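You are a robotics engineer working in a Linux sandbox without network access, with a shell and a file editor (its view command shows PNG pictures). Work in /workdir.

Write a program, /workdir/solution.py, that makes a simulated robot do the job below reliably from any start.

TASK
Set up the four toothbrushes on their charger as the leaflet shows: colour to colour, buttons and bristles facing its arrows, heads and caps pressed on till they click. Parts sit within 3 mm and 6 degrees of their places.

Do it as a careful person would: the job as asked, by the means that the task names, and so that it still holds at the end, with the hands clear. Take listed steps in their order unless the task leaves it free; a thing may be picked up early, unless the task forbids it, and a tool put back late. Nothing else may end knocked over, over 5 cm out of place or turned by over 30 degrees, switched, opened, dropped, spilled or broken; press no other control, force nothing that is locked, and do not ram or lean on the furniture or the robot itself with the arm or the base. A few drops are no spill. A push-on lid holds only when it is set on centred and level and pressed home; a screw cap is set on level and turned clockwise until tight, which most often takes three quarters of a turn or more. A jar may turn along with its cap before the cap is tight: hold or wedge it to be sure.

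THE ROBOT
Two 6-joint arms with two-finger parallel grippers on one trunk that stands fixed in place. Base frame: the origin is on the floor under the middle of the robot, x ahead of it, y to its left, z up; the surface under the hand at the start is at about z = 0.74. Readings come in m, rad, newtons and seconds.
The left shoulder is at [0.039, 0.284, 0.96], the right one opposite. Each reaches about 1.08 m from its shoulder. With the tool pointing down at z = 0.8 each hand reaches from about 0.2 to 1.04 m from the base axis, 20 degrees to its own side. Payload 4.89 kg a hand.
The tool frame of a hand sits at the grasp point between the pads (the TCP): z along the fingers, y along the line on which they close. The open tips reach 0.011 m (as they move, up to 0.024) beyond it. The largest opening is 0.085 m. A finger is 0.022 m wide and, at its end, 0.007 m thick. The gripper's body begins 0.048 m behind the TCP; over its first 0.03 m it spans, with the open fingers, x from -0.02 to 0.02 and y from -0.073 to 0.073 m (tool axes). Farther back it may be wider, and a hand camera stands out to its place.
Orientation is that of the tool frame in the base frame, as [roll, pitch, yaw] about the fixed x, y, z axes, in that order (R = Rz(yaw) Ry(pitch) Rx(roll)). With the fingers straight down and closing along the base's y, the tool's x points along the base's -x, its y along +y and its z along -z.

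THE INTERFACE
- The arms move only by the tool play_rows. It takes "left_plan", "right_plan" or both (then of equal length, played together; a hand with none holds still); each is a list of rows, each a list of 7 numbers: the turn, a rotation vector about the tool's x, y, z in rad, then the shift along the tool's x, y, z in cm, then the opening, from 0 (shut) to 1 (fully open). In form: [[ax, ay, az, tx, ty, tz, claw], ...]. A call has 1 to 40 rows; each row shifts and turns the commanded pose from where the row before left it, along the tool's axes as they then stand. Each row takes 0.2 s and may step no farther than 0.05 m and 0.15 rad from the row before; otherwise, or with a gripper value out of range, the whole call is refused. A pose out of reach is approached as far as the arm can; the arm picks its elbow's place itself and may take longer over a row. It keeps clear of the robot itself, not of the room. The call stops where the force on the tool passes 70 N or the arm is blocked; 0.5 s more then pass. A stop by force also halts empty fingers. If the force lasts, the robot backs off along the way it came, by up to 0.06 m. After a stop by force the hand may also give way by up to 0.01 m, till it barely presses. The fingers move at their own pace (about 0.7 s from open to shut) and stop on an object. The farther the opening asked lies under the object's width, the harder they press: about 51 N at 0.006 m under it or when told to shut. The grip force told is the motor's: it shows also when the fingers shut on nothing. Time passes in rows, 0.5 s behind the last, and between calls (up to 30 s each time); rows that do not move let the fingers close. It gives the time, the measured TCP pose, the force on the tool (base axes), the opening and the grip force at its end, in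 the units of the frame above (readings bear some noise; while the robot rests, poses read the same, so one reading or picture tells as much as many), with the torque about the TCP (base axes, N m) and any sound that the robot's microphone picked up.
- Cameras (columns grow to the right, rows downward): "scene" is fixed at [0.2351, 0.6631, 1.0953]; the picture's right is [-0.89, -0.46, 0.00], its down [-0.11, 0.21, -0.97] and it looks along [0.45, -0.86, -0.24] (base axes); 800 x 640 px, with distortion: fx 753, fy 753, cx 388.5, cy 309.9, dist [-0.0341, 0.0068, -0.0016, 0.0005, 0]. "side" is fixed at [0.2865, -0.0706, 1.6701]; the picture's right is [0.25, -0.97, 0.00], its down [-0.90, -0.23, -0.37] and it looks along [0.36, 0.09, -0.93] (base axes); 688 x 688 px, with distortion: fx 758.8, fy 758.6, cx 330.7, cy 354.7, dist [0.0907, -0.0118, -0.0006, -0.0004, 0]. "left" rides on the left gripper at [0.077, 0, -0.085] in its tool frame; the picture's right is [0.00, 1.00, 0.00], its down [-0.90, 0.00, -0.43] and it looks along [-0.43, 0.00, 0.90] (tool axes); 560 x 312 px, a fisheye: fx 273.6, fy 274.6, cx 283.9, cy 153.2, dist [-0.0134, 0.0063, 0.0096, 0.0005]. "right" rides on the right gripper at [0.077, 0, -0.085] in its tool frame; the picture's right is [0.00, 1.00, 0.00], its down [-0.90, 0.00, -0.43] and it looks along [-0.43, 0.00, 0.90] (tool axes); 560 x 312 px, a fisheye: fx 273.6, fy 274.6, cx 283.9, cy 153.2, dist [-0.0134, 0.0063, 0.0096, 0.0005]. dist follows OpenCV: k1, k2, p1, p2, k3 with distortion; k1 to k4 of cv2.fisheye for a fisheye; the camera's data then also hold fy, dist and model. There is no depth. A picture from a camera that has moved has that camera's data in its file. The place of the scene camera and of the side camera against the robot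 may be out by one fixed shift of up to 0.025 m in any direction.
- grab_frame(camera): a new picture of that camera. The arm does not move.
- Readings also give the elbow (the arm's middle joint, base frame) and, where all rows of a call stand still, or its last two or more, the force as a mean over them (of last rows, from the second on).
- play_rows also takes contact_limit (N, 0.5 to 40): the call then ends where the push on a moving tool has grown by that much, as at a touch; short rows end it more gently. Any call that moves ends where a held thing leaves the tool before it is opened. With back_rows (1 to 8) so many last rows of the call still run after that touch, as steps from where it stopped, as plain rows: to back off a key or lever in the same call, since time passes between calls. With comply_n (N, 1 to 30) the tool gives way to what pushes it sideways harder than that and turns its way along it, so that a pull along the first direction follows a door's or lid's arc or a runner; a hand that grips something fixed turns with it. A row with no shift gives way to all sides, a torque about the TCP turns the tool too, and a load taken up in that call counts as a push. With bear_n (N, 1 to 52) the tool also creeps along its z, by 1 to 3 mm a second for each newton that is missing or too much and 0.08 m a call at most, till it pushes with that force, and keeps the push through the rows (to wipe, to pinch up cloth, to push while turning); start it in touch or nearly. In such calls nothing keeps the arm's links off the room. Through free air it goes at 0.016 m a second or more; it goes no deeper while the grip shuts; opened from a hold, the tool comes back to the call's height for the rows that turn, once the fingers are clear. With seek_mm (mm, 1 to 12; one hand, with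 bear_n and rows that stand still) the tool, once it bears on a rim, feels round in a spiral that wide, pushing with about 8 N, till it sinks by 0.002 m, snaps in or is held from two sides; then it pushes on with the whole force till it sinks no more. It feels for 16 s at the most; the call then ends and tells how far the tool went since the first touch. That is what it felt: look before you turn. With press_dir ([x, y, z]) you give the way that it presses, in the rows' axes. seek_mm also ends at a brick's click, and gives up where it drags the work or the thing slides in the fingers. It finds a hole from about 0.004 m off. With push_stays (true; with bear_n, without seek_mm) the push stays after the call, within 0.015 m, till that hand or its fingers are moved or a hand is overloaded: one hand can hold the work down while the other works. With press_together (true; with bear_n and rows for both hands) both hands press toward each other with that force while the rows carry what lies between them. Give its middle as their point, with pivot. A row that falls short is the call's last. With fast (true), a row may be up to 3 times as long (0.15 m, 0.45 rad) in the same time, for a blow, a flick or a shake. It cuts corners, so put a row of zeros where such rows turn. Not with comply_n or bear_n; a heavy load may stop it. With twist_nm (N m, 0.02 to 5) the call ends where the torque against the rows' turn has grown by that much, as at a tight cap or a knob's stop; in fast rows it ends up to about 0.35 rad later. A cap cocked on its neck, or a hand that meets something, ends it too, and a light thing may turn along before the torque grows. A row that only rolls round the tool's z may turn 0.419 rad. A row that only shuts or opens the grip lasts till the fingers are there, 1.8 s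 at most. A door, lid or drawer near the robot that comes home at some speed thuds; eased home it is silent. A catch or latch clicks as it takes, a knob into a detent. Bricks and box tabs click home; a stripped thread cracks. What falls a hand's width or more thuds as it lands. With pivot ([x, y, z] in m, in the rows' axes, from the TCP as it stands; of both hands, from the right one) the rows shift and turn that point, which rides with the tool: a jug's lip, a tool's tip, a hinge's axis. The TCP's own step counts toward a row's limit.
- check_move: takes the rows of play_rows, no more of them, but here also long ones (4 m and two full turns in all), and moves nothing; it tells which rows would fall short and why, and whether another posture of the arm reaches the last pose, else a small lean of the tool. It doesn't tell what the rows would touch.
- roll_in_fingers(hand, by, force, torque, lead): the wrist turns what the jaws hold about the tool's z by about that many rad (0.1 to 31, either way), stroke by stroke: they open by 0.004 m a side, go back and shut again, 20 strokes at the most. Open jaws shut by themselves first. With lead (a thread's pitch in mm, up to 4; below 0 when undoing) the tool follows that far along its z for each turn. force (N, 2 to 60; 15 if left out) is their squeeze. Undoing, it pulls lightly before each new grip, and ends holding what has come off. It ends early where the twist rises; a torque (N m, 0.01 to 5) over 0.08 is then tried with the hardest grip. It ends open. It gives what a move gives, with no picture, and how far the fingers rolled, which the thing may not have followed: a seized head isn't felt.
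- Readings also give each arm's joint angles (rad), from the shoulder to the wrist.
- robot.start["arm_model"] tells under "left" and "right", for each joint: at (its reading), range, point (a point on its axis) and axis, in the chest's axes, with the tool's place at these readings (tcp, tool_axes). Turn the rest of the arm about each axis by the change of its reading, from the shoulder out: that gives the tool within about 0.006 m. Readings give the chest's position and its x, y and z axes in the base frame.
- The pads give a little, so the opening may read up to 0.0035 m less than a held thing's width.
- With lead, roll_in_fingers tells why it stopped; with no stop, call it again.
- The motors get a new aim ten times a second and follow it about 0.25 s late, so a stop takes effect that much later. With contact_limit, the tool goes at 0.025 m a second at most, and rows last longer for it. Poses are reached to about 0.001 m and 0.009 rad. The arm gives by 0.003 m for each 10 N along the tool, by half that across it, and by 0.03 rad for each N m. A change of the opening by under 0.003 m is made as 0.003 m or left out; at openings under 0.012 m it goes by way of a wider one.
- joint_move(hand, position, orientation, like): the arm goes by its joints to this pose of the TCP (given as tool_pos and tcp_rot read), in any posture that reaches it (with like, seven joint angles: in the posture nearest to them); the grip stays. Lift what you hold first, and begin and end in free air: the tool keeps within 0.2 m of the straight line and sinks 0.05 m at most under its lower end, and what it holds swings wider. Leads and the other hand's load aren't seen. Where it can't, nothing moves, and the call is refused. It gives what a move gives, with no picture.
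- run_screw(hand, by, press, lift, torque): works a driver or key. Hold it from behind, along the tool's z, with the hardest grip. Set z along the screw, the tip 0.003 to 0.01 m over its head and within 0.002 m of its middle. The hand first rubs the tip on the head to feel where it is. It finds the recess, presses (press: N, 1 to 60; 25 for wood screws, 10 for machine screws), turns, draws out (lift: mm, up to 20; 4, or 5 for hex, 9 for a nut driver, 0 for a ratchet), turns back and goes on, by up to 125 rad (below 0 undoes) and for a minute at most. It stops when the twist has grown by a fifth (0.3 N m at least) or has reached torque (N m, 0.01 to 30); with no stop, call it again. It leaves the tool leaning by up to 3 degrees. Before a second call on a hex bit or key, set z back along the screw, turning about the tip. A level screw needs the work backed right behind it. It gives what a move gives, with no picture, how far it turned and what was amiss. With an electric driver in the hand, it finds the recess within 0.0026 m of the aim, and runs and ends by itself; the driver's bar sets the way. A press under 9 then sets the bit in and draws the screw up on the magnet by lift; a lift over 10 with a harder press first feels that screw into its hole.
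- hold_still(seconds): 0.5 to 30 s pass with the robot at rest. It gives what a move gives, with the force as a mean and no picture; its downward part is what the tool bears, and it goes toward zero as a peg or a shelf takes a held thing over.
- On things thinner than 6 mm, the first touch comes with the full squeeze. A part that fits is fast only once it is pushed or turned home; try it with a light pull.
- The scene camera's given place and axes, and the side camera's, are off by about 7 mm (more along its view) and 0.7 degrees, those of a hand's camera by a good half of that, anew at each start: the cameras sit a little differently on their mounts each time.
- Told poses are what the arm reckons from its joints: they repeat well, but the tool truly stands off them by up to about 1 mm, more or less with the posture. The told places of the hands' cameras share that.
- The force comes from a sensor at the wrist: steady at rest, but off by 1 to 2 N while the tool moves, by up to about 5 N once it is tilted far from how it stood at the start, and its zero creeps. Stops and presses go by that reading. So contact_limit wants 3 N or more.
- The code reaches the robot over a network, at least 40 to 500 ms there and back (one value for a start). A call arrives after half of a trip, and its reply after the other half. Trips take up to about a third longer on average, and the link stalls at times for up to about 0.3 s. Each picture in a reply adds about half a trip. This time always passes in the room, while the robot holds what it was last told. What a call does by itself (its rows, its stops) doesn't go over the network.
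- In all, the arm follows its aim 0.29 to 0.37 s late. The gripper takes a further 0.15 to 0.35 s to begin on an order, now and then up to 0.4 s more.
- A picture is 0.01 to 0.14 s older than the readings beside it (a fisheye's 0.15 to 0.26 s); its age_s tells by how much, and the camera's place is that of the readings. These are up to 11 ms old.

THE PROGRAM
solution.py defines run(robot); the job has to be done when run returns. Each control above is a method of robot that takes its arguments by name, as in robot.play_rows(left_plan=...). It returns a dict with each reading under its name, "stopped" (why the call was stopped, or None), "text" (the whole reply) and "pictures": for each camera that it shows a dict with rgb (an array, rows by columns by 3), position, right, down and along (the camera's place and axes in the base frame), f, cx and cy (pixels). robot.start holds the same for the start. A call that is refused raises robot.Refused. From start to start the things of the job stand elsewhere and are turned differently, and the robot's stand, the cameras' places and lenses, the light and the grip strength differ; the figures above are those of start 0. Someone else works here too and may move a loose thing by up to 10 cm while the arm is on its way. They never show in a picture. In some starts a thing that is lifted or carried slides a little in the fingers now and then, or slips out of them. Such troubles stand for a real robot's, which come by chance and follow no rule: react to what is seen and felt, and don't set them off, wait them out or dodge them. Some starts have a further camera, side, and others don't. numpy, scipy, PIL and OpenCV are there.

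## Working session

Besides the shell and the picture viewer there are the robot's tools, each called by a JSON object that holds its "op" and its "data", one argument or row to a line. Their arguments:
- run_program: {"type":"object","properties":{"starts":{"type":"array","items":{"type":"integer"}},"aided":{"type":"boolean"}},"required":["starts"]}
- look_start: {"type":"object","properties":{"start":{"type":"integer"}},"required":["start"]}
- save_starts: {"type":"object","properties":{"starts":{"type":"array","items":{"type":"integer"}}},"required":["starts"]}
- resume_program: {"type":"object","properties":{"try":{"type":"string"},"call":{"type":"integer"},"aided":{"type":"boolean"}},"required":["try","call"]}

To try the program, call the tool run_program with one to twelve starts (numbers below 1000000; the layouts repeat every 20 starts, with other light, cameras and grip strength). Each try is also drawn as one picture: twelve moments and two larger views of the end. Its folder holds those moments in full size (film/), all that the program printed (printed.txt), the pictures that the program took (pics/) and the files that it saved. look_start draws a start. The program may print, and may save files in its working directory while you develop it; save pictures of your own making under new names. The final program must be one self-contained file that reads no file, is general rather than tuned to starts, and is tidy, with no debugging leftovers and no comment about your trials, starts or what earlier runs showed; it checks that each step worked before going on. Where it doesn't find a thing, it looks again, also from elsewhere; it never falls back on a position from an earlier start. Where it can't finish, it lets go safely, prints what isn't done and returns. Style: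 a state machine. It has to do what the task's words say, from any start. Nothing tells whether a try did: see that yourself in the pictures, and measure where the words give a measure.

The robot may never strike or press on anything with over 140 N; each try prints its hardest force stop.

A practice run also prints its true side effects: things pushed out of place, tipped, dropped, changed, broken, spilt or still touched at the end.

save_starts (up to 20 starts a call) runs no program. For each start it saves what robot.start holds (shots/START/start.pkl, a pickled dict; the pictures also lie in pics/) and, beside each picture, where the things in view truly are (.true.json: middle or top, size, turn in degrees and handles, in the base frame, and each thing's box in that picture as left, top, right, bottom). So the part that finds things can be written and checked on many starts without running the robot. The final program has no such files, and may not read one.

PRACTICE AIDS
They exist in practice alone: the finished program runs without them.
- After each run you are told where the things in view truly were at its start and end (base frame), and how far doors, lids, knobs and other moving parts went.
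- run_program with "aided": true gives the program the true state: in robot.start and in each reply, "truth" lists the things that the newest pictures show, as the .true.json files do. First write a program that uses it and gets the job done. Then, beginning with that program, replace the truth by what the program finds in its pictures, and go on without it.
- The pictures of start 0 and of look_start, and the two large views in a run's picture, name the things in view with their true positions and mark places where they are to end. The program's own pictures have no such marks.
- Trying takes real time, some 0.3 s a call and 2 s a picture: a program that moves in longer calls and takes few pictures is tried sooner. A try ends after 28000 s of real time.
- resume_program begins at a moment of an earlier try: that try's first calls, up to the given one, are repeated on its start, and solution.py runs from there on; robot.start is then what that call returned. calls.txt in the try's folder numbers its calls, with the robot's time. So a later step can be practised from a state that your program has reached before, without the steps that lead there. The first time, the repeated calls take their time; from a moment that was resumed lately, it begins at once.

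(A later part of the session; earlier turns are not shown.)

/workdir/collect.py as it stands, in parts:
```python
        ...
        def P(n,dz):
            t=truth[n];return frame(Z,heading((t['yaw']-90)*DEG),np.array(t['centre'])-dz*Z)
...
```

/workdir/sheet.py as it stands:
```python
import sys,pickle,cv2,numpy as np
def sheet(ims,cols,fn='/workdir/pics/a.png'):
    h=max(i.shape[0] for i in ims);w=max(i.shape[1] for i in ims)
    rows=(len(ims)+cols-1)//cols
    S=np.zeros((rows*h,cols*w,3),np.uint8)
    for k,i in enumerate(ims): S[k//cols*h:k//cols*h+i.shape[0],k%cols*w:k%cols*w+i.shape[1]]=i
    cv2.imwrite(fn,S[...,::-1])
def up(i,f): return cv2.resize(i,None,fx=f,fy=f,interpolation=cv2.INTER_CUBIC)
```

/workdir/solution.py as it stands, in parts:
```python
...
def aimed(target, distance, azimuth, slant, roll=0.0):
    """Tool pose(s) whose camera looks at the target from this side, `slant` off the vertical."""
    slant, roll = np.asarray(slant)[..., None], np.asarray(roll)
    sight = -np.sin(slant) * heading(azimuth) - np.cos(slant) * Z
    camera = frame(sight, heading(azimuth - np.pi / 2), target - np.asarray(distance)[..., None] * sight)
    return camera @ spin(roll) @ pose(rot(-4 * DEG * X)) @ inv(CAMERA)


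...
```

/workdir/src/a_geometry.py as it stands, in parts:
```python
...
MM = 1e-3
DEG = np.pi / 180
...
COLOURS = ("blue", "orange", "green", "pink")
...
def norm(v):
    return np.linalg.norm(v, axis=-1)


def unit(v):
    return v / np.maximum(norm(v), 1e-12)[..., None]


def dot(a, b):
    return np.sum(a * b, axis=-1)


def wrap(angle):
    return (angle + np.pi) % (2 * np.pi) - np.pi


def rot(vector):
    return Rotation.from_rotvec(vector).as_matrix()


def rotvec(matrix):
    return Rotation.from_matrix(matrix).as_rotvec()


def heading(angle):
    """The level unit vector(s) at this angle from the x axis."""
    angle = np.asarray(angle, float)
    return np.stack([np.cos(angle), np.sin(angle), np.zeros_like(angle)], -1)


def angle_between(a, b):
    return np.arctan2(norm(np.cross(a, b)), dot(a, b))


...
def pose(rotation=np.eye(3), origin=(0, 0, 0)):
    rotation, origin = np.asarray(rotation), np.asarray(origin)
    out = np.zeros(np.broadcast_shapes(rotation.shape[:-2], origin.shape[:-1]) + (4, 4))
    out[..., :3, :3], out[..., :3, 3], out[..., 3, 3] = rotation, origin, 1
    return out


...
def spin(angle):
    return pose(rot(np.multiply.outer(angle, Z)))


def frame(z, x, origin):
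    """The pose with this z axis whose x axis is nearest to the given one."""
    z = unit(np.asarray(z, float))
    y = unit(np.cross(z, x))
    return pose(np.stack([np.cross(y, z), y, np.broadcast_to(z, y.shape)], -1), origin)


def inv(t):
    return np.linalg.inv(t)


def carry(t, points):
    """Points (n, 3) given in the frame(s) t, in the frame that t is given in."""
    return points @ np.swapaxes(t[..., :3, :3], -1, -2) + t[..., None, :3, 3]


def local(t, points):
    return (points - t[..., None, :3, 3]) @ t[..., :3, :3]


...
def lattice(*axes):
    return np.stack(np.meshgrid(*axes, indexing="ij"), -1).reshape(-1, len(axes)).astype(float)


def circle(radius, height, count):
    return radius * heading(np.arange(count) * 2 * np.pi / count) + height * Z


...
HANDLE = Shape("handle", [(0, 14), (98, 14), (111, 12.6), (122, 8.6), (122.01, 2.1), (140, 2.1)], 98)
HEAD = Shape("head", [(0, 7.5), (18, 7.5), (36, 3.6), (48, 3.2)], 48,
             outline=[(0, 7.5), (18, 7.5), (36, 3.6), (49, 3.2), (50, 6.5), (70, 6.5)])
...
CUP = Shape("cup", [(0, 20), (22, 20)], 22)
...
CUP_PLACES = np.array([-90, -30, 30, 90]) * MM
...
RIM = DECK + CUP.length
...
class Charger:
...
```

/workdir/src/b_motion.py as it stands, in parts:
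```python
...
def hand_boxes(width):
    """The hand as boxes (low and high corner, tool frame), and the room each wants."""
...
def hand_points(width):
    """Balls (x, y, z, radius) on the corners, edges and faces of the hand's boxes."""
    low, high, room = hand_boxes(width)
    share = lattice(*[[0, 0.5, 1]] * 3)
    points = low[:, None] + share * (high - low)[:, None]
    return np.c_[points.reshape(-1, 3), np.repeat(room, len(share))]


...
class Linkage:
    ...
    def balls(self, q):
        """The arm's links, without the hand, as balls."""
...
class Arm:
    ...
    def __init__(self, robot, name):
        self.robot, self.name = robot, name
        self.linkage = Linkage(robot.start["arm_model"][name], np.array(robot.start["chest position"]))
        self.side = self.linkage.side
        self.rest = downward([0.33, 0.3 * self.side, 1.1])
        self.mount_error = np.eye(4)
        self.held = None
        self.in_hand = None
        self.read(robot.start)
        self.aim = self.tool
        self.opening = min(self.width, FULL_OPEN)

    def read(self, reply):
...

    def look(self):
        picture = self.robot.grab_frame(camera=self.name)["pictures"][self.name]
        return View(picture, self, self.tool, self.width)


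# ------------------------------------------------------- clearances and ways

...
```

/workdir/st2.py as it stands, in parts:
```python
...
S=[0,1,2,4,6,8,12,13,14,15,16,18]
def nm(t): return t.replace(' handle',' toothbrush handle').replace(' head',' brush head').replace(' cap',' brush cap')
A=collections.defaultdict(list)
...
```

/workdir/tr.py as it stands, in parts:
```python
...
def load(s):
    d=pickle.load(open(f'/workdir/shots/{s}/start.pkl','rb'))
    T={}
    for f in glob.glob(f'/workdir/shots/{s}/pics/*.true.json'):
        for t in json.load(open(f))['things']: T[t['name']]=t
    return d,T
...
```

```bash
cd /workdir/src; cat > c_view.py <<'E'

# ------------------------------------------------------------------ pictures

CAMERA = frame([-0.43, 0, 0.903], Y, [0.077, 0, -0.085])
# Hue, the spread it may have, and the least saturation, once the picture is white-balanced.
HUES = {"blue": (218, 28, 0.3), "orange": (23, 13, None), "green": (127, 40, 0.22), "pink": (342, 19, 0.22)}


def ramp(value, low, high):
    return np.clip((value - low) / (high - low), 0, 1)


def aimed(target, distance, azimuth, slant, roll=0.0):
    """Tool pose(s) whose camera looks at the target from this side, `slant` off the vertical."""
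    slant = np.asarray(slant)[..., None]
    sight = -np.sin(slant) * heading(azimuth) - np.cos(slant) * Z
    camera = frame(sight, heading(azimuth - np.pi / 2), target - np.asarray(distance)[..., None] * sight)
    return camera @ spin(roll) @ pose(rot(-4 * DEG * X)) @ inv(CAMERA)


def ray_box(origin, rays, low, high):
    """How far along each ray it enters each box, in ray lengths; infinite where it misses."""
    rays = np.where(abs(rays) < 1e-9, 1e-9, rays)[..., None, :]
    a, b = (low - origin) / rays, (high - origin) / rays
    enter, leave = np.minimum(a, b).max(-1), np.maximum(a, b).min(-1)
    return np.where((enter < leave) & (enter > 0), enter, np.inf)


def behind_balls(eye, points, balls):
    """Which points (n, 3) the balls hide from the eye."""
    rays, centres = points - eye, balls[:, :3] - eye
    depth = unit(rays) @ centres.T
    hit = dot(centres, centres) - depth ** 2 < balls[:, 3] ** 2
    return np.any(hit & (depth > 0) & (depth < norm(rays)[:, None]), 1)


def behind_hand(eye, points, tool, width):
    low, high, _ = hand_boxes(width)
    eye = local(tool, eye[None])[0]
    return ray_box(eye, local(tool, points) - eye, low - 0.0008, high + 0.0008).min(-1) < 1


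class Palette:
    """White balance of one camera, and how saturated the wooden table looks to it."""

    def __init__(self, views):
        pixels = np.vstack([cv2.blur(view.raw, (3, 3))[:view.size[1] * 3 // 5:3, ::3].reshape(-1, 3)
                            for view in views]).astype(np.float32)
        _, saturation, value = cv2.cvtColor(pixels[None], cv2.COLOR_RGB2HSV)[0].T
        grey = pixels[(saturation < 0.3) & (value > 60) & (value < 240)]
        self.white = np.median(grey / grey.mean(1, keepdims=True), 0)
        hue, saturation, _ = cv2.cvtColor(pixels[None] / self.white, cv2.COLOR_RGB2HSV)[0].T
        self.wood = np.median(saturation[(abs(hue - 28) < 18) & (saturation > 0.25)])


class View:
    """One picture of a hand's fisheye camera, with where both hands stood."""

    def __init__(self, picture, arm, hands):
        self.arm, self.hands = arm, hands
        self.raw = np.ascontiguousarray(picture["rgb"], np.uint8)
        self.size = np.array(self.raw.shape[1::-1])
        self.focal = np.array([picture["f"], picture["fy"]])
        self.centre = np.array([picture["cx"], picture["cy"]])
        self.bend = np.r_[np.array(picture["dist"])[::-1], 1]
        self.told = frame(picture["along"], picture["right"], picture["position"])
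        self.offset = np.eye(4)
        self.layers = {}

    @property
    def camera(self):
        return self.told @ self.arm.mount_error @ self.offset

    @property
    def eye(self):
        return self.camera[:3, 3]

    def project(self, points):
        camera = self.camera
        ray = (points - camera[:3, 3]) @ camera[:3, :3]
        sideways = norm(ray[..., :2]) + 1e-12
        angle = np.minimum(np.arctan2(sideways, ray[..., 2]), 1.5)
        scale = angle * np.polyval(self.bend, angle * angle) / sideways
        return ray[..., :2] * scale[..., None] * self.focal + self.centre

    def layer(self, name):
        """The balanced picture ("rgb"), or how surely each pixel shows a colour, wood or open view."""
        if not self.layers:
            rgb = self.raw.astype(np.float32) / self.arm.palette.white
            hue, saturation, value = cv2.split(cv2.cvtColor(cv2.GaussianBlur(rgb, (0, 0), 0.7), cv2.COLOR_RGB2HSV))

            def like(middle, spread, least):
                return (ramp(abs((hue - middle + 180) % 360 - 180), spread + 4, spread - 4)
                        * ramp(saturation, least - 0.04, least + 0.04) * ramp(saturation * value, 6, 11))

            self.layers = {colour: like(middle, spread, least or self.arm.palette.wood + 0.11)
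                           for colour, (middle, spread, least) in HUES.items()}
            self.layers.update(rgb=rgb, value=value, open=self.open_view(),
                               wood=like(28, 14, 0.2) * (1 - self.layers["orange"]))
        return self.layers[name]

    def open_view(self):
        mask = np.zeros(self.size[::-1], np.uint8)
        cv2.circle(mask, tuple(self.centre.astype(int).tolist()), int(self.focal[0]), 1, -1)
        for tool, width in self.hands:
            corners = carry(tool, hand_points(width)[:, :3]).reshape(-1, 27, 3)
            for box, ahead in zip(corners, unit(corners - self.eye) @ self.camera[:3, 2]):
                if ahead.min() > 0.05:
                    cv2.fillConvexPoly(mask, cv2.convexHull(self.project(box).round().astype(np.int32)), 0)
        return mask.astype(np.float32)

    def sample(self, name, pixels):
        layer = self.layer(name)
        flat = pixels.reshape(-1, 2).astype(np.float32)
        sheet = np.pad(flat, ((0, 256 - len(flat) % 256), (0, 0))).reshape(-1, 256, 2)
        values = cv2.remap(layer, sheet, None, cv2.INTER_LINEAR)
        return values.reshape((-1,) + layer.shape[2:])[:len(flat)].reshape(pixels.shape[:-1] + layer.shape[2:])

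    def at(self, name, points):
        return self.sample(name, self.project(points))

    def sees(self, points, blockers):
        pixels = self.project(points)
        seen = np.all((pixels > 4) & (pixels < self.size - 5), -1) & (norm(pixels - self.centre) < self.focal[0])
        for tool, width in self.hands:
            seen &= ~behind_hand(self.eye, points, tool, width)
        return seen & ~behind_balls(self.eye, points, blockers)

    def find_edges(self, colour, pixels, normals, reach):
        """Where along each normal the colour ends, in pixels; NaN where it doesn't."""
        steps = np.arange(-reach - 3, reach + 3.1, 0.5)
        line = pixels[:, None] + steps[:, None] * normals[:, None]
        rgb = self.sample("rgb", line)
        rows = np.arange(len(pixels))
        if colour == "white":
            amount = rgb.min(-1)
            member = amount / np.maximum(amount.max(1, keepdims=True), 80)
        else:
            member = self.sample(colour, line)
        drop = (member[:, :-12] + member[:, 2:-10] + member[:, 4:-8]
                - member[:, 8:-4] - member[:, 10:-2] - member[:, 12:]) / 3
        best = np.argmax(drop * (1 - 0.25 * (steps[6:-6] / reach) ** 2), 1)
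        if colour != "white":
            # Only the share of the colour that the background lacks counts, so shadows don't.
            outside = unit(rgb[rows, best + 12] + 15)
            inside = rgb[rows, best]
            amount = dot(rgb, (inside - dot(inside, outside)[:, None] * outside)[:, None])
        slope = -ndimage.gaussian_filter1d(amount, 1.2, axis=1, order=1, mode="nearest")
        window = best[:, None] + np.arange(2, 11)
        weight = slope[rows[:, None], window]
        weight = np.maximum(weight - 0.4 * weight.max(1, keepdims=True), 1e-9)
        return np.where(drop[rows, best] > 0.35, dot(weight, steps[window]) / weight.sum(1), np.nan)


# --------------------------------------------------- fitting models to edges

ARROW = np.array([[27, -6, 16], [38, 0, 16], [27, 6, 16]]) * MM
BUTTON_HEIGHT, BUTTON_RADIUS, BUTTON_FACE = 80 * MM, 5.5 * MM, 15.5 * MM
STRIPE_HEIGHTS, STRIPE_HALF, STRIPE_FACE = np.linspace(44, 62, 7) * MM, 1.5 * MM, 14.4 * MM


def silhouette(shape, eye):
    """Points on the edge of the coloured body as seen from the eye, with tangents and outward vectors."""
    profile = shape.profile[shape.profile[:, 0] <= shape.coloured]
    slopes = np.diff(profile[:, 1]) / np.diff(profile[:, 0])
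    found = []
    for (low, radius), (high, _), slope in zip(profile, profile[1:], slopes):
        cosine = (radius + slope * (eye[2] - low)) / norm(eye[:2])
        for sign in (-1, 1) if abs(cosine) < 1 else ():
            out = heading(np.arctan2(eye[1], eye[0]) + sign * np.arccos(cosine))
            rise = np.arange(0.001, high - low, 0.002)[:, None]
            points = (low + rise) * Z + (radius + slope * rise) * out
            found.append(np.stack(np.broadcast_arrays(points, Z + slope * out, out - slope * Z)))
    out = circle(1, 0, 2 * int(shape.radius / 0.0007))
    normals = [-Z + 0 * out, *(unit(out - slope * Z) for slope in slopes), Z + 0 * out]
    for (height, radius), below, above in zip(profile, normals, normals[1:]):
        points = radius * out + height * Z
        shows = [dot(normal, eye - points) for normal in (below, above)]
        if height == shape.coloured < shape.length:
            keep, outward = shows[0] > 0.1 * norm(eye), above
        else:
            keep = shows[0] * shows[1] < 0
            outward = unit(abs(shows[1])[:, None] * below + abs(shows[0])[:, None] * above)
        found.append(np.stack([points, np.cross(Z, out), outward])[:, keep])
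    return np.concatenate(found, 1)


def button_edges(eye):
    """Like silhouette, for the white button and stripe that stand proud of a handle's front."""
    out = np.vstack([circle(1, 0, 16)[:, [2, 0, 1]], np.repeat([Y, -Y], len(STRIPE_HEIGHTS), 0)])
    points = np.vstack([BUTTON_RADIUS * out[:16] + BUTTON_HEIGHT * Z + BUTTON_FACE * X,
                        STRIPE_HALF * out[16:] + np.outer(np.tile(STRIPE_HEIGHTS, 2), Z) + STRIPE_FACE * X])
    wall_shows = dot(out, eye - points) > 0
    points[wall_shows, 0] = np.sqrt(HANDLE.radius ** 2 - points[wall_shows, 1] ** 2)
    facing = dot(unit(points * [1, 1, 0]), unit((eye - points) * [1, 1, 0])) > 0.5
    return np.stack([points, np.cross(X, out), -out])[:, facing]


def model_edges(thing, eye, marks):
    """Lists (colour, edges) for a part or the charger, in its own frame."""
    if isinstance(thing, Charger):
        sides = np.roll(ARROW, -1, 0) - ARROW
        arrow = np.concatenate([np.stack([ARROW + share * sides, unit(sides), unit(np.cross(sides, Z))])
                                for share in np.linspace(0.25, 0.75, 5)], 1)
        moves = [np.array([y * Y, 0 * Y, 0 * Y])[:, None] for y in CUP_PLACES]
        cups = [(colour, silhouette(CUP, eye - move[0, 0]) + move) for colour, move in zip(thing.order, moves)]
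        return cups + [("white", np.concatenate([arrow + move for move in moves], 1))] * marks
    edges = silhouette(thing.shape, eye)
    if thing.shape is HEAD:
        brush = np.c_[np.outer([0.054, 0.06, 0.066], Z), np.full(3, 0.009)]
        edges = edges[:, ~behind_balls(eye, edges[0], brush) & (edges[0, :, 2] < 0.044)]
    if thing.shape is HANDLE and marks:
        edges = np.concatenate([edges, button_edges(eye)], 1)
    return [(thing.colour, edges)]


class Guess:
    """A pose under refinement, and how far it may stray from where it began.

    `stray` gives three distances and three angles, along and about the axes of
    the frame `about` (the pose itself if left out).
    """

    def __init__(self, thing, start, stray=(0.02, 0.02, 0.02, 0.3, 0.3, 0.3), about=None, marks=False):
        self.thing, self.pose, self.start, self.marks = thing, start, start, marks
        self.stray = np.array(stray)
        self.about = start if about is None else about
        self.support = []

    def strain(self, t):
        moved = inv(self.about) @ t @ inv(self.start) @ self.about
        return np.r_[moved[:3, 3], rotvec(moved[:3, :3])] / self.stray

    @property
    def match(self):
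        """The share of its expected edges that the pictures bear out."""
        found, expected = np.sum(self.support, 0)
        return found / max(expected, 20)

    @property
    def matches(self):
        """The same for each picture; NaN for one that hardly shows the thing."""
        return np.array([found / expected if expected >= 12 else np.nan for found, expected in self.support])


def nudge(step):
    return pose(rot(step[3:]), step[:3])


def edge_errors(guess, view, blockers, reach):
    """For each model edge in sight: its point, its miss in pixels, and the pixels per metre it moves."""
    found = []
    for colour, edges in model_edges(guess.thing, local(guess.pose, view.eye[None])[0], guess.marks):
        points, tangents, outward = edges @ guess.pose[:3, :3].T
        points = points + guess.pose[:3, 3]
        seen = view.sees(points, blockers)
        points, tangents, outward = points[seen], tangents[seen], outward[seen]
        pixels = view.project(points)
        rate = (view.project(points[:, None] + 1e-5 * np.eye(3)) - pixels[:, None]) / 1e-5
        normals = unit(np.einsum("nk,nkj->nj", tangents, rate))[:, ::-1] * [1, -1]
        normals *= np.sign(np.einsum("nk,nkj,nj->n", outward, rate, normals))[:, None]
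        miss = view.find_edges(colour, pixels, normals, reach) if seen.any() else np.empty(0)
        found.append(np.c_[points, miss, np.einsum("nkj,nj->nk", rate, normals)])
    found = np.vstack(found)
    return found[:, :3], found[:, 3], found[:, 4:]


def fit(guesses, views, blockers=np.empty((0, 4)), reaches=(6, 4, 3, 2, 2), loose=(), camera_stray=None):
    """Refine the guesses by their edges. The cameras of the `loose` views may shift, all alike."""
    camera = Guess(None, np.eye(4), camera_stray or (1,) * 6)
    unknowns = [*guesses, camera]
    for reach in reaches:
        normal, right = np.zeros((6 * len(unknowns),) * 2), np.zeros(6 * len(unknowns))
        for i, guess in enumerate(unknowns):
            strain = guess.strain(guess.pose)
            rows = np.array([guess.strain(guess.pose @ nudge(step)) - strain for step in 1e-6 * np.eye(6)]).T / 1e-6
            normal[6 * i:6 * i + 6, 6 * i:6 * i + 6] += rows.T @ rows
            right[6 * i:6 * i + 6] -= rows.T @ strain
        for i, guess in enumerate(guesses):
            guess.support = []
            for view in views:
                points, miss, rate = edge_errors(guess, view, blockers, reach)
                guess.support.append((np.sum(abs(miss) < 1.2), len(miss)))
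                good = np.isfinite(miss)
                points, miss, rate = points[good], miss[good], rate[good]
                rows = np.zeros((len(miss), len(right)))
                for j, t, sign in [(i, guess.pose, 1)] + [(len(guesses), view.camera, -1)] * (view in loose):
                    turned = sign * rate @ t[:3, :3]
                    rows[:, 6 * j:6 * j + 6] = np.c_[turned, np.cross(local(t, points), turned)]
                weight = 1 / (1 + (miss / (0.35 * reach)) ** 2)
                normal += rows.T @ (weight[:, None] * rows)
                right += rows.T @ (weight * miss)
        for guess, step in zip(unknowns, np.linalg.solve(normal, right).reshape(-1, 6)):
            guess.pose = guess.pose @ nudge(step)
        for view in loose:
            view.offset = camera.pose


def calibrate(arm, views, charger):
    """Learn how the arm's camera truly sits on its mount. Returns the fit of the charger."""
    guess = Guess(charger, charger.pose, marks=True)
    fit([guess], views, reaches=(14, 14, 10, 8, 6, 4, 3, 2, 2, 2), loose=views,
        camera_stray=(0.004,) * 3 + (0.01,) * 3)
    arm.mount_error = arm.mount_error @ views[0].offset
    for view in views:
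        view.offset = np.eye(4)
    return guess

E
cat > d_find.py <<'E'

# ------------------------------------------------------------ finding things

CELL = 0.003
MAP_X, MAP_Y = np.arange(0.15, 1.2, CELL), np.arange(-0.85, 0.85, CELL)


def plan_view(views, height, names):
    """Maps of a level plane: for each layer, its mean over the views that show each cell, and their count."""
    points = lattice(MAP_X, MAP_Y, [height]).reshape(len(MAP_X), len(MAP_Y), 3).astype(np.float32)
    sums, count = dict.fromkeys(names, 0), 0
    for view in views:
        pixels = view.project(points)
        shown = view.sample("open", pixels)
        count = count + shown
        for name in names:
            sums[name] = sums[name] + shown * view.sample(name, pixels)
    return {name: total / np.maximum(count, 1) for name, total in sums.items()}, count


def on_map(chart, points):
    cells = (points[..., :2] - [MAP_X[0], MAP_Y[0]]) / CELL
    return ndimage.map_coordinates(chart, np.moveaxis(cells, -1, 0), order=1)


def peaks(chart, height, blur, least):
    """The places of a map's local maxima, highest first."""
    chart = ndimage.gaussian_filter(chart, blur / CELL)
    i, j = np.nonzero((chart == ndimage.maximum_filter(chart, 9)) & (chart > least))
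    order = np.argsort(-chart[i, j])[:12]
    return np.c_[MAP_X[i], MAP_Y[j], np.full(len(i), height)][order]


def find_charger(views, table):
    """Four cups of the four colours in a row; the arrows tell its front. Returns a Charger or None."""
    height = table + RIM
    charts, count = plan_view(views, height, COLOURS)
    charts = {colour: chart * (count > 1.5) for colour, chart in charts.items()}
    spots = {colour: peaks(charts[colour], height, 0.01, 0.25) for colour in COLOURS}
    smooth = {colour: ndimage.gaussian_filter(charts[colour], 0.01 / CELL) for colour in COLOURS}
    best, found = 0.2, None
    for order in itertools.permutations(COLOURS):
        for first, last in itertools.product(spots[order[0]], spots[order[-1]]):
            if abs(norm(last - first) - np.ptp(CUP_PLACES)) < 0.02:
                middle, row = (first + last) / 2, unit(last - first)
                score = min(on_map(smooth[c], (middle + y * row)[None])[0] for c, y in zip(order, CUP_PLACES))
                if score > best:
                    best, found = score, Charger()
                    found.order, found.pose = order, frame(Z, np.cross(row, Z), middle - (RIM - 0.005) * Z)
    if found is None:
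        return None
    turned = Charger()
    turned.order, turned.pose = found.order[::-1], found.pose @ spin(np.pi)

    def agreement(charger):
        guesses = [Guess(charger, charger.pose, marks=True) for _ in views]
        for guess, view in zip(guesses, views):
            fit([guess], [view], reaches=(10, 6, 3, 2))
        return sum(guess.support[0][0] for guess in guesses)

    return max(found, turned, key=agreement)

E
python3 - <<'E'
s=open('b_motion.py').read()
a=s.index("    def look(self):");b=s.index("# ------------------------------------------------------- clearances")
s=s[:a].rstrip()+"\n\n\n"+s[b:]
s=s.replace("        self.held = None\n","        self.palette = None\n        self.held = None\n")
open('b_motion.py','w').write(s)
E
cd ..; cat > dev.py <<'E'
import glob,pickle,time,sys
for f in sorted(glob.glob('/workdir/src/[a-y]_*.py')): exec(compile(open(f).read(),f,'exec'))
from sheet import sheet,up
np.set_printoptions(suppress=True,linewidth=200)
S12=[0,1,2,4,6,8,12,13,14,15,16,18]
class FA:
    def __init__(s,n): s.name=n;s.mount_error=np.eye(4)
def nm(t): return t.replace(' handle',' toothbrush handle').replace(' head',' brush head').replace(' cap',' brush cap')
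def data(s,cal=True):
    L=pickle.load(open(f'/workdir/runs/006_start{s}/log.pkl','rb'));A={n:FA(n) for n in('left','right')};V=[]
    for l in L:
        v=View(l['pic'],A[l['arm']],[(l['tool'],l['width'])]);v.tag=l['tag'];v.truth=l['truth'];V.append(v)
    for a in A.values(): a.palette=Palette([v for v in V if v.arm is a and v.tag=='survey'])
    if cal:
        M=pickle.load(open('/workdir/cal.pkl','rb'))
        for n,a in A.items(): a.mount_error=M[s,n][0];a.chg=M[s,n][1]
    return A,V
def draw(v,guesses,f=4,box=None):
    im=up(v.raw,f);P=[]
    for g in guesses:
        pts,miss,_=edge_errors(g,v,np.empty((0,4)),2)
        for p,m in zip(v.project(pts),miss):
            cv2.circle(im,tuple(((p+.5)*f-.5).round().astype(int).tolist()),1,(0,255,255) if abs(m)<1.2 else (255,0,0),-1);P.append(p)
    if box and P:
        c=(np.min(P,0)+np.max(P,0))/2*f;im=cv2.getRectSubPix(im,box,tuple(map(float,c)))
    return im
E
cat > t1.py <<'E'
from dev import *
M={}
for s in S12:
    A,V=data(s,False);t=time.time();sv=[v for v in V if v.tag=='survey']
    c=find_charger(sv,0.74);T=V[0].truth['family charger'];t1=time.time()-t
    for n,a in A.items():
        vs=[v for v in V if v.arm is a and v.tag in('survey','calib')]
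        g=calibrate(a,vs,c);M[s,n]=(a.mount_error,g.pose)
        f=g.pose[:3,0]
        print(s,n[0],c.order[0],'mount',(a.mount_error[:3,3]*1e3).round(1),(rotvec(a.mount_error[:3,:3])/DEG).round(2),'err',((carry(g.pose,np.array([[.006,0,.019]]))[0]-T['centre'])*1e3).round(1),round(wrap(np.arctan2(f[1],f[0])+(90-T['yaw'])*DEG)/DEG,1),'tilt',round(angle_between(g.pose[:3,2],Z)/DEG,1),T['tilt'],'m',round(g.match,2),np.nanmin(g.matches).round(2),round(t1,1),round(time.time()-t,1))
pickle.dump(M,open('cal.pkl','wb'))
sheet([draw(v,[g],4,(1400,500)) for v in vs[-5:-3]],1)
E
python3 t1.py
```

```text
0 l blue mount [1.2 6.8 1.5] [ 0.12  0.15 -0.73] err [ 0.  -0.4 15.6] -0.4 tilt 1.0 0 m 0.83 0.77 0.9 1.5
0 r blue mount [ 3.2  2.  12.8] [ 0.16 -0.06  0.16] err [ 0.5 -0.4 15.4] -0.4 tilt 0.9 0 m 0.82 0.73 0.9 2.1
1 l blue mount [ 1.4  4.  -0.2] [ 0.15 -0.32  0.06] err [ 0.4  0.2 15.6] 0.4 tilt 0.9 0 m 0.83 0.75 1.2 1.9
1 r blue mount [2.7 0.1 3.5] [-0.19 -0.16 -0.55] err [ 0.2  0.7 15.6] 0.4 tilt 0.5 0 m 0.84 0.8 1.2 2.8
2 l blue mount [2.6 0.3 0.5] [-0.12 -0.08 -0.22] err [-1.2  0.1 15.4] 0.3 tilt 4.4 5 m 0.82 0.74 1.1 1.6
2 r blue mount [-2.4  2.6 -2.6] [-0.21  0.52 -0.26] err [-1.3  0.  15.4] 0.3 tilt 4.2 5 m 0.82 0.76 1.1 2.3
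4 l blue mount [-2.7  6.9  4.2] [-0.25  0.56  0.03] err [-0.6 -0.5 15.9] -0.1 tilt 1.1 0 m 0.81 0.74 0.9 1.5
4 r blue mount [ 2.2  3.4 -7.8] [-0.22 -0.2  -0.31] err [ 0.3 -0.6 15.8] -0.1 tilt 0.4 0 m 0.85 0.82 0.9 2.0
6 l blue mount [-2.4  0.2  6.4] [-0.27  0.17 -0.22] err [-0.3  0.3 15.2] 0.3 tilt 3.8 5 m 0.83 0.78 0.9 1.5
6 r blue mount [0.7 2.3 1.2] [ 0.21  0.16 -0.48] err [-0.5  0.6 15.2] 0.4 tilt 4.3 5 m 0.82 0.73 0.9 2.0
8 l blue mount [-3.   4.9  0.1] [ 0.31  0.42 -0.3 ] err [-1.1 -0.2 15.2] 0.2 tilt 3.8 4 m 0.83 0.6 0.9 1.5
8 r blue mount [-0.1  3.9 -3.5] [-0.24 -0.2  -0.37] err [-1.1 -0.5 14.9] 0.2 tilt 3.5 4 m 0.82 0.72 0.9 2.0
12 l blue mount [-2.9  2.3  4. ] [ 0.2   0.26 -0.28] err [-0.   0.3 13.8] 0.5 tilt 4.6 0 m 0.77 0.68 0.9 1.4
12 r blue mount [-3.2  0.3 -3.8] [-0.5   0.2  -0.23] err [ 0.1  0.1 15.5] 0.4 tilt 0.8 0 m 0.83 0.75 0.9 2.0
13 l pink mount [ 1.8 -3.5  1.6] [-0.29  0.26 -0.07] err [ 9.8  4.2 16.3] 179.8 tilt 4.6 5 m 0.83 0.67 0.9 1.5
13 r pink mount [-1.9  3.9 -3.6] [-0.01  0.17  0.  ] err [ 9.8  4.  16.1] 179.8 tilt 4.7 5 m 0.82 0.55 0.9 2.1
14 l blue mount [ 1.5 -1.1 -6.3] [-0.15  0.56  0.05] err [-0.1  0.9 15.5] 0.1 tilt 0.7 0 m 0.83 0.68 0.9 1.5
14 r blue mount [-3.1  1.2 -3.3] [-0.1   0.08 -0.03] err [ 0.4  0.1 15.6] 0.0 tilt 0.7 0 m 0.83 0.73 0.9 2.1
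15 l blue mount [-3.5  3.1 -0.1] [0.04 0.29 0.28] err [-0.6 -0.  15.5] 0.2 tilt 1.9 0 m 0.79 0.68 0.9 1.5
15 r blue mount [ 0.9  1.1 -2.9] [-0.03  0.04 -0.22] err [-0.8  0.1 16. ] 0.2 tilt 2.8 0 m 0.79 0.69 0.9 2.1
16 l pink mount [-2.2  1.7  0.4] [-0.1   0.26  0.2 ] err [  5.4 -10.7  15.6] -179.8 tilt 0.7 0 m 0.84 0.8 0.9 1.4
16 r pink mount [2.9 4.  7.4] [ 0.05  0.04 -0.05] err [  5.1 -10.4  16.1] -179.8 tilt 0.3 0 m 0.84 0.81 0.9 2.0
18 l pink mount [0.1 2.7 8. ] [-0.12  0.03 -0.15] err [ -5.8 -10.6  15.3] 180.0 tilt 4.3 4 m 0.83 0.73 0.9 1.4
18 r pink mount [-0.2  2.6  7.3] [-0.03 -0.14 -0.12] err [ -5.9 -11.1  15. ] 179.9 tilt 4.4 4 m 0.83 0.78 0.9 1.9
```

View /workdir/pics/a.png

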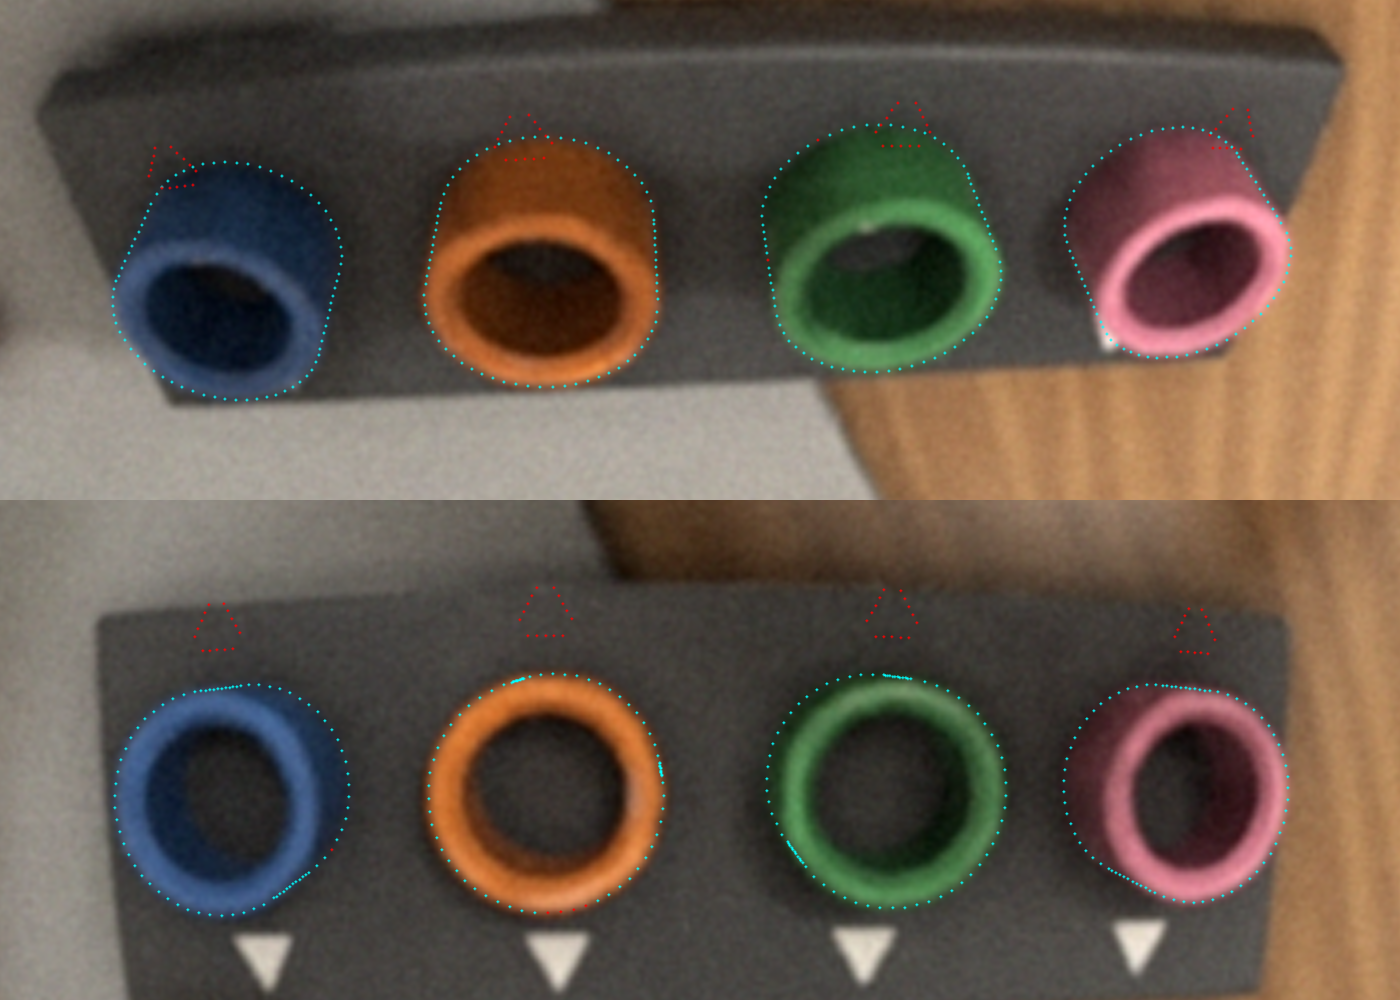

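```bash
cd /workdir && ls && ls src runs && cat src/a_geometry.py
```

```text
cal.pkl
cam0.py
collect.py
dev.py
fake.py
lib0.py
log.pkl
pics
runs
sheet.py
shots
show.sh
solution.py
src
st1.py
st2.py
start0
t1.py
tr.py
runs:
003_start0
004_start0
005_start0
006_start0
006_start1
006_start12
006_start13
006_start14
006_start15
006_start16
006_start18
006_start2
006_start4
006_start6
006_start8

src:
a_geometry.py
b_motion.py
c_view.py
d_find.py
"""Set up four electric toothbrushes on their charger.

The hand cameras survey the table and are calibrated on the charger, which is
then set down flat with its arrows toward the robot. Handles, heads and caps
follow in the leaflet's order. A part that is not upright is first stood up on
a free spot. One hand carries a part while the other watches it line up with
its seat. The class Job at the end is the state machine that runs all this.

Lengths are in metres, angles in radians, and poses are 4 x 4 matrices.
"""
import itertools

import cv2
import numpy as np
from scipy import ndimage
from scipy.spatial.transform import Rotation

MM = 1e-3
DEG = np.pi / 180
X, Y, Z = np.eye(3)
COLOURS = ("blue", "orange", "green", "pink")


class Setback(Exception):
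    """A step did not work out; the state machine decides how to go on."""


# ------------------------------------------------------------------ geometry

def norm(v):
    return np.linalg.norm(v, axis=-1)


def unit(v):
    return v / np.maximum(norm(v), 1e-12)[..., None]


def dot(a, b):
    return np.sum(a * b, axis=-1)


def wrap(angle):
    return (angle + np.pi) % (2 * np.pi) - np.pi


def rot(vector):
    return Rotation.from_rotvec(vector).as_matrix()


def rotvec(matrix):
    return Rotation.from_matrix(matrix).as_rotvec()


def heading(angle):
    """The level unit vector(s) at this angle from the x axis."""
    angle = np.asarray(angle, float)
    return np.stack([np.cos(angle), np.sin(angle), np.zeros_like(angle)], -1)


def angle_between(a, b):
    return np.arctan2(norm(np.cross(a, b)), dot(a, b))


def angle_about(axis, a, b):
    """The turn about the axis that takes direction a toward direction b."""
    return np.arctan2(dot(np.cross(a, b), axis), dot(a, b) - dot(a, axis) * dot(b, axis))


def pose(rotation=np.eye(3), origin=(0, 0, 0)):
    rotation, origin = np.asarray(rotation), np.asarray(origin)
    out = np.zeros(np.broadcast_shapes(rotation.shape[:-2], origin.shape[:-1]) + (4, 4))
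    out[..., :3, :3], out[..., :3, 3], out[..., 3, 3] = rotation, origin, 1
    return out


def shift(vector):
    return pose(origin=vector)


def spin(angle):
    return pose(rot(np.multiply.outer(angle, Z)))


def frame(z, x, origin):
    """The pose with this z axis whose x axis is nearest to the given one."""
    z = unit(np.asarray(z, float))
    y = unit(np.cross(z, x))
    return pose(np.stack([np.cross(y, z), y, np.broadcast_to(z, y.shape)], -1), origin)


def inv(t):
    return np.linalg.inv(t)


def carry(t, points):
    """Points (n, 3) given in the frame(s) t, in the frame that t is given in."""
    return points @ np.swapaxes(t[..., :3, :3], -1, -2) + t[..., None, :3, 3]


def local(t, points):
    return (points - t[..., None, :3, 3]) @ t[..., :3, :3]


def along(t, height):
    """The point at this height on the z axis of the frame(s) t."""
    return t[..., :3, 3] + height * t[..., :3, 2]


def between(a, b, share):
    """Poses on the straight way from a to b."""
    turn = rotvec(a[:3, :3].T @ b[:3, :3])
    return pose(a[:3, :3] @ rot(np.multiply.outer(share, turn)),
                a[:3, 3] + np.multiply.outer(share, b[:3, 3] - a[:3, 3]))


def gap(a, b):
    """Distance and angle between poses."""
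    trace = np.sum(a[..., :3, :3] * b[..., :3, :3], axis=(-1, -2))
    return norm(a[..., :3, 3] - b[..., :3, 3]), np.arccos(np.clip((trace - 1) / 2, -1, 1))


def box_distance(points, low, high):
    out = np.maximum(low - points, points - high)
    return norm(np.maximum(out, 0)) + np.minimum(out.max(-1), 0)


def lattice(*axes):
    return np.stack(np.meshgrid(*axes, indexing="ij"), -1).reshape(-1, len(axes)).astype(float)


def circle(radius, height, count):
    return radius * heading(np.arange(count) * 2 * np.pi / count) + height * Z


# ---------------------------------------------------------------- the things

class Shape:
    """A part as a solid of revolution: z runs up from its foot, x is its front.

    The profile lists (height, radius) in mm; up to `coloured` it has the
    part's colour. The outline is the profile that clearances are kept from.
    """

    def __init__(self, name, profile, coloured, outline=None):
        self.name = name
        self.profile = np.array(profile) * MM
        self.outline = np.array(outline or profile) * MM
        self.coloured = coloured * MM
        self.length = self.outline[-1, 0]
        self.radius = self.outline[:, 1].max()
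        heights = np.arange(0.002, self.length, 0.006)
        radii = np.minimum(self.radius_at(heights), np.minimum(heights, self.length - heights))
        rims = np.vstack([circle(r, h, 10) for h, r in self.outline[[0, -1]] if r > 0.004])
        self.balls = np.vstack([np.c_[np.outer(heights, Z), radii], np.c_[rims, np.zeros(len(rims))]])

    def radius_at(self, height):
        return np.interp(height, *self.outline.T)


HANDLE = Shape("handle", [(0, 14), (98, 14), (111, 12.6), (122, 8.6), (122.01, 2.1), (140, 2.1)], 98)
HEAD = Shape("head", [(0, 7.5), (18, 7.5), (36, 3.6), (48, 3.2)], 48,
             outline=[(0, 7.5), (18, 7.5), (36, 3.6), (49, 3.2), (50, 6.5), (70, 6.5)])
CAP = Shape("cap", [(0, 12), (32, 12)], 32)
CUP = Shape("cup", [(0, 20), (22, 20)], 22)

# The charger's frame lies under the middle of its row of cups; x follows the arrows.
CUP_PLACES = np.array([-90, -30, 30, 90]) * MM
PLATE = np.array([[-36.5, -125, 0], [48.5, 125, 16]]) * MM
DECK = PLATE[1, 2]
RIM = DECK + CUP.length
BOARD = np.array([[-155, -330, 0], [155, 330, 10]]) * MM
PEG_HEIGHT = 0.012
LEAFLET_WIDTH, LEAFLET_HEIGHT, LEAFLET_LEAN = 0.42, 0.265, 28 * DEG


class Part:
    def __init__(self, shape, colour):
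        self.shape, self.colour = shape, colour
        self.name = f"{colour} {shape.name}"
        self.balls = shape.balls
        self.pose = None
        self.seated = False


class Charger:
    name = "charger"

    def __init__(self):
        self.pose = None
        self.order = COLOURS
        cups = [np.c_[circle(0.0145, RIM - 0.005, 10) + y * Y, np.full(10, 0.006)] for y in CUP_PLACES]
        plate = lattice(np.linspace(*PLATE[:, 0], 5), np.linspace(*PLATE[:, 1], 13), [DECK / 2])
        self.balls = np.vstack(cups + [np.c_[plate * [0.9, 0.96, 1], np.full(len(plate), DECK / 2)]])

    def socket(self, colour):
        """Where the handle of this colour belongs."""
        return self.pose @ shift([0, CUP_PLACES[self.order.index(colour)], DECK])
```

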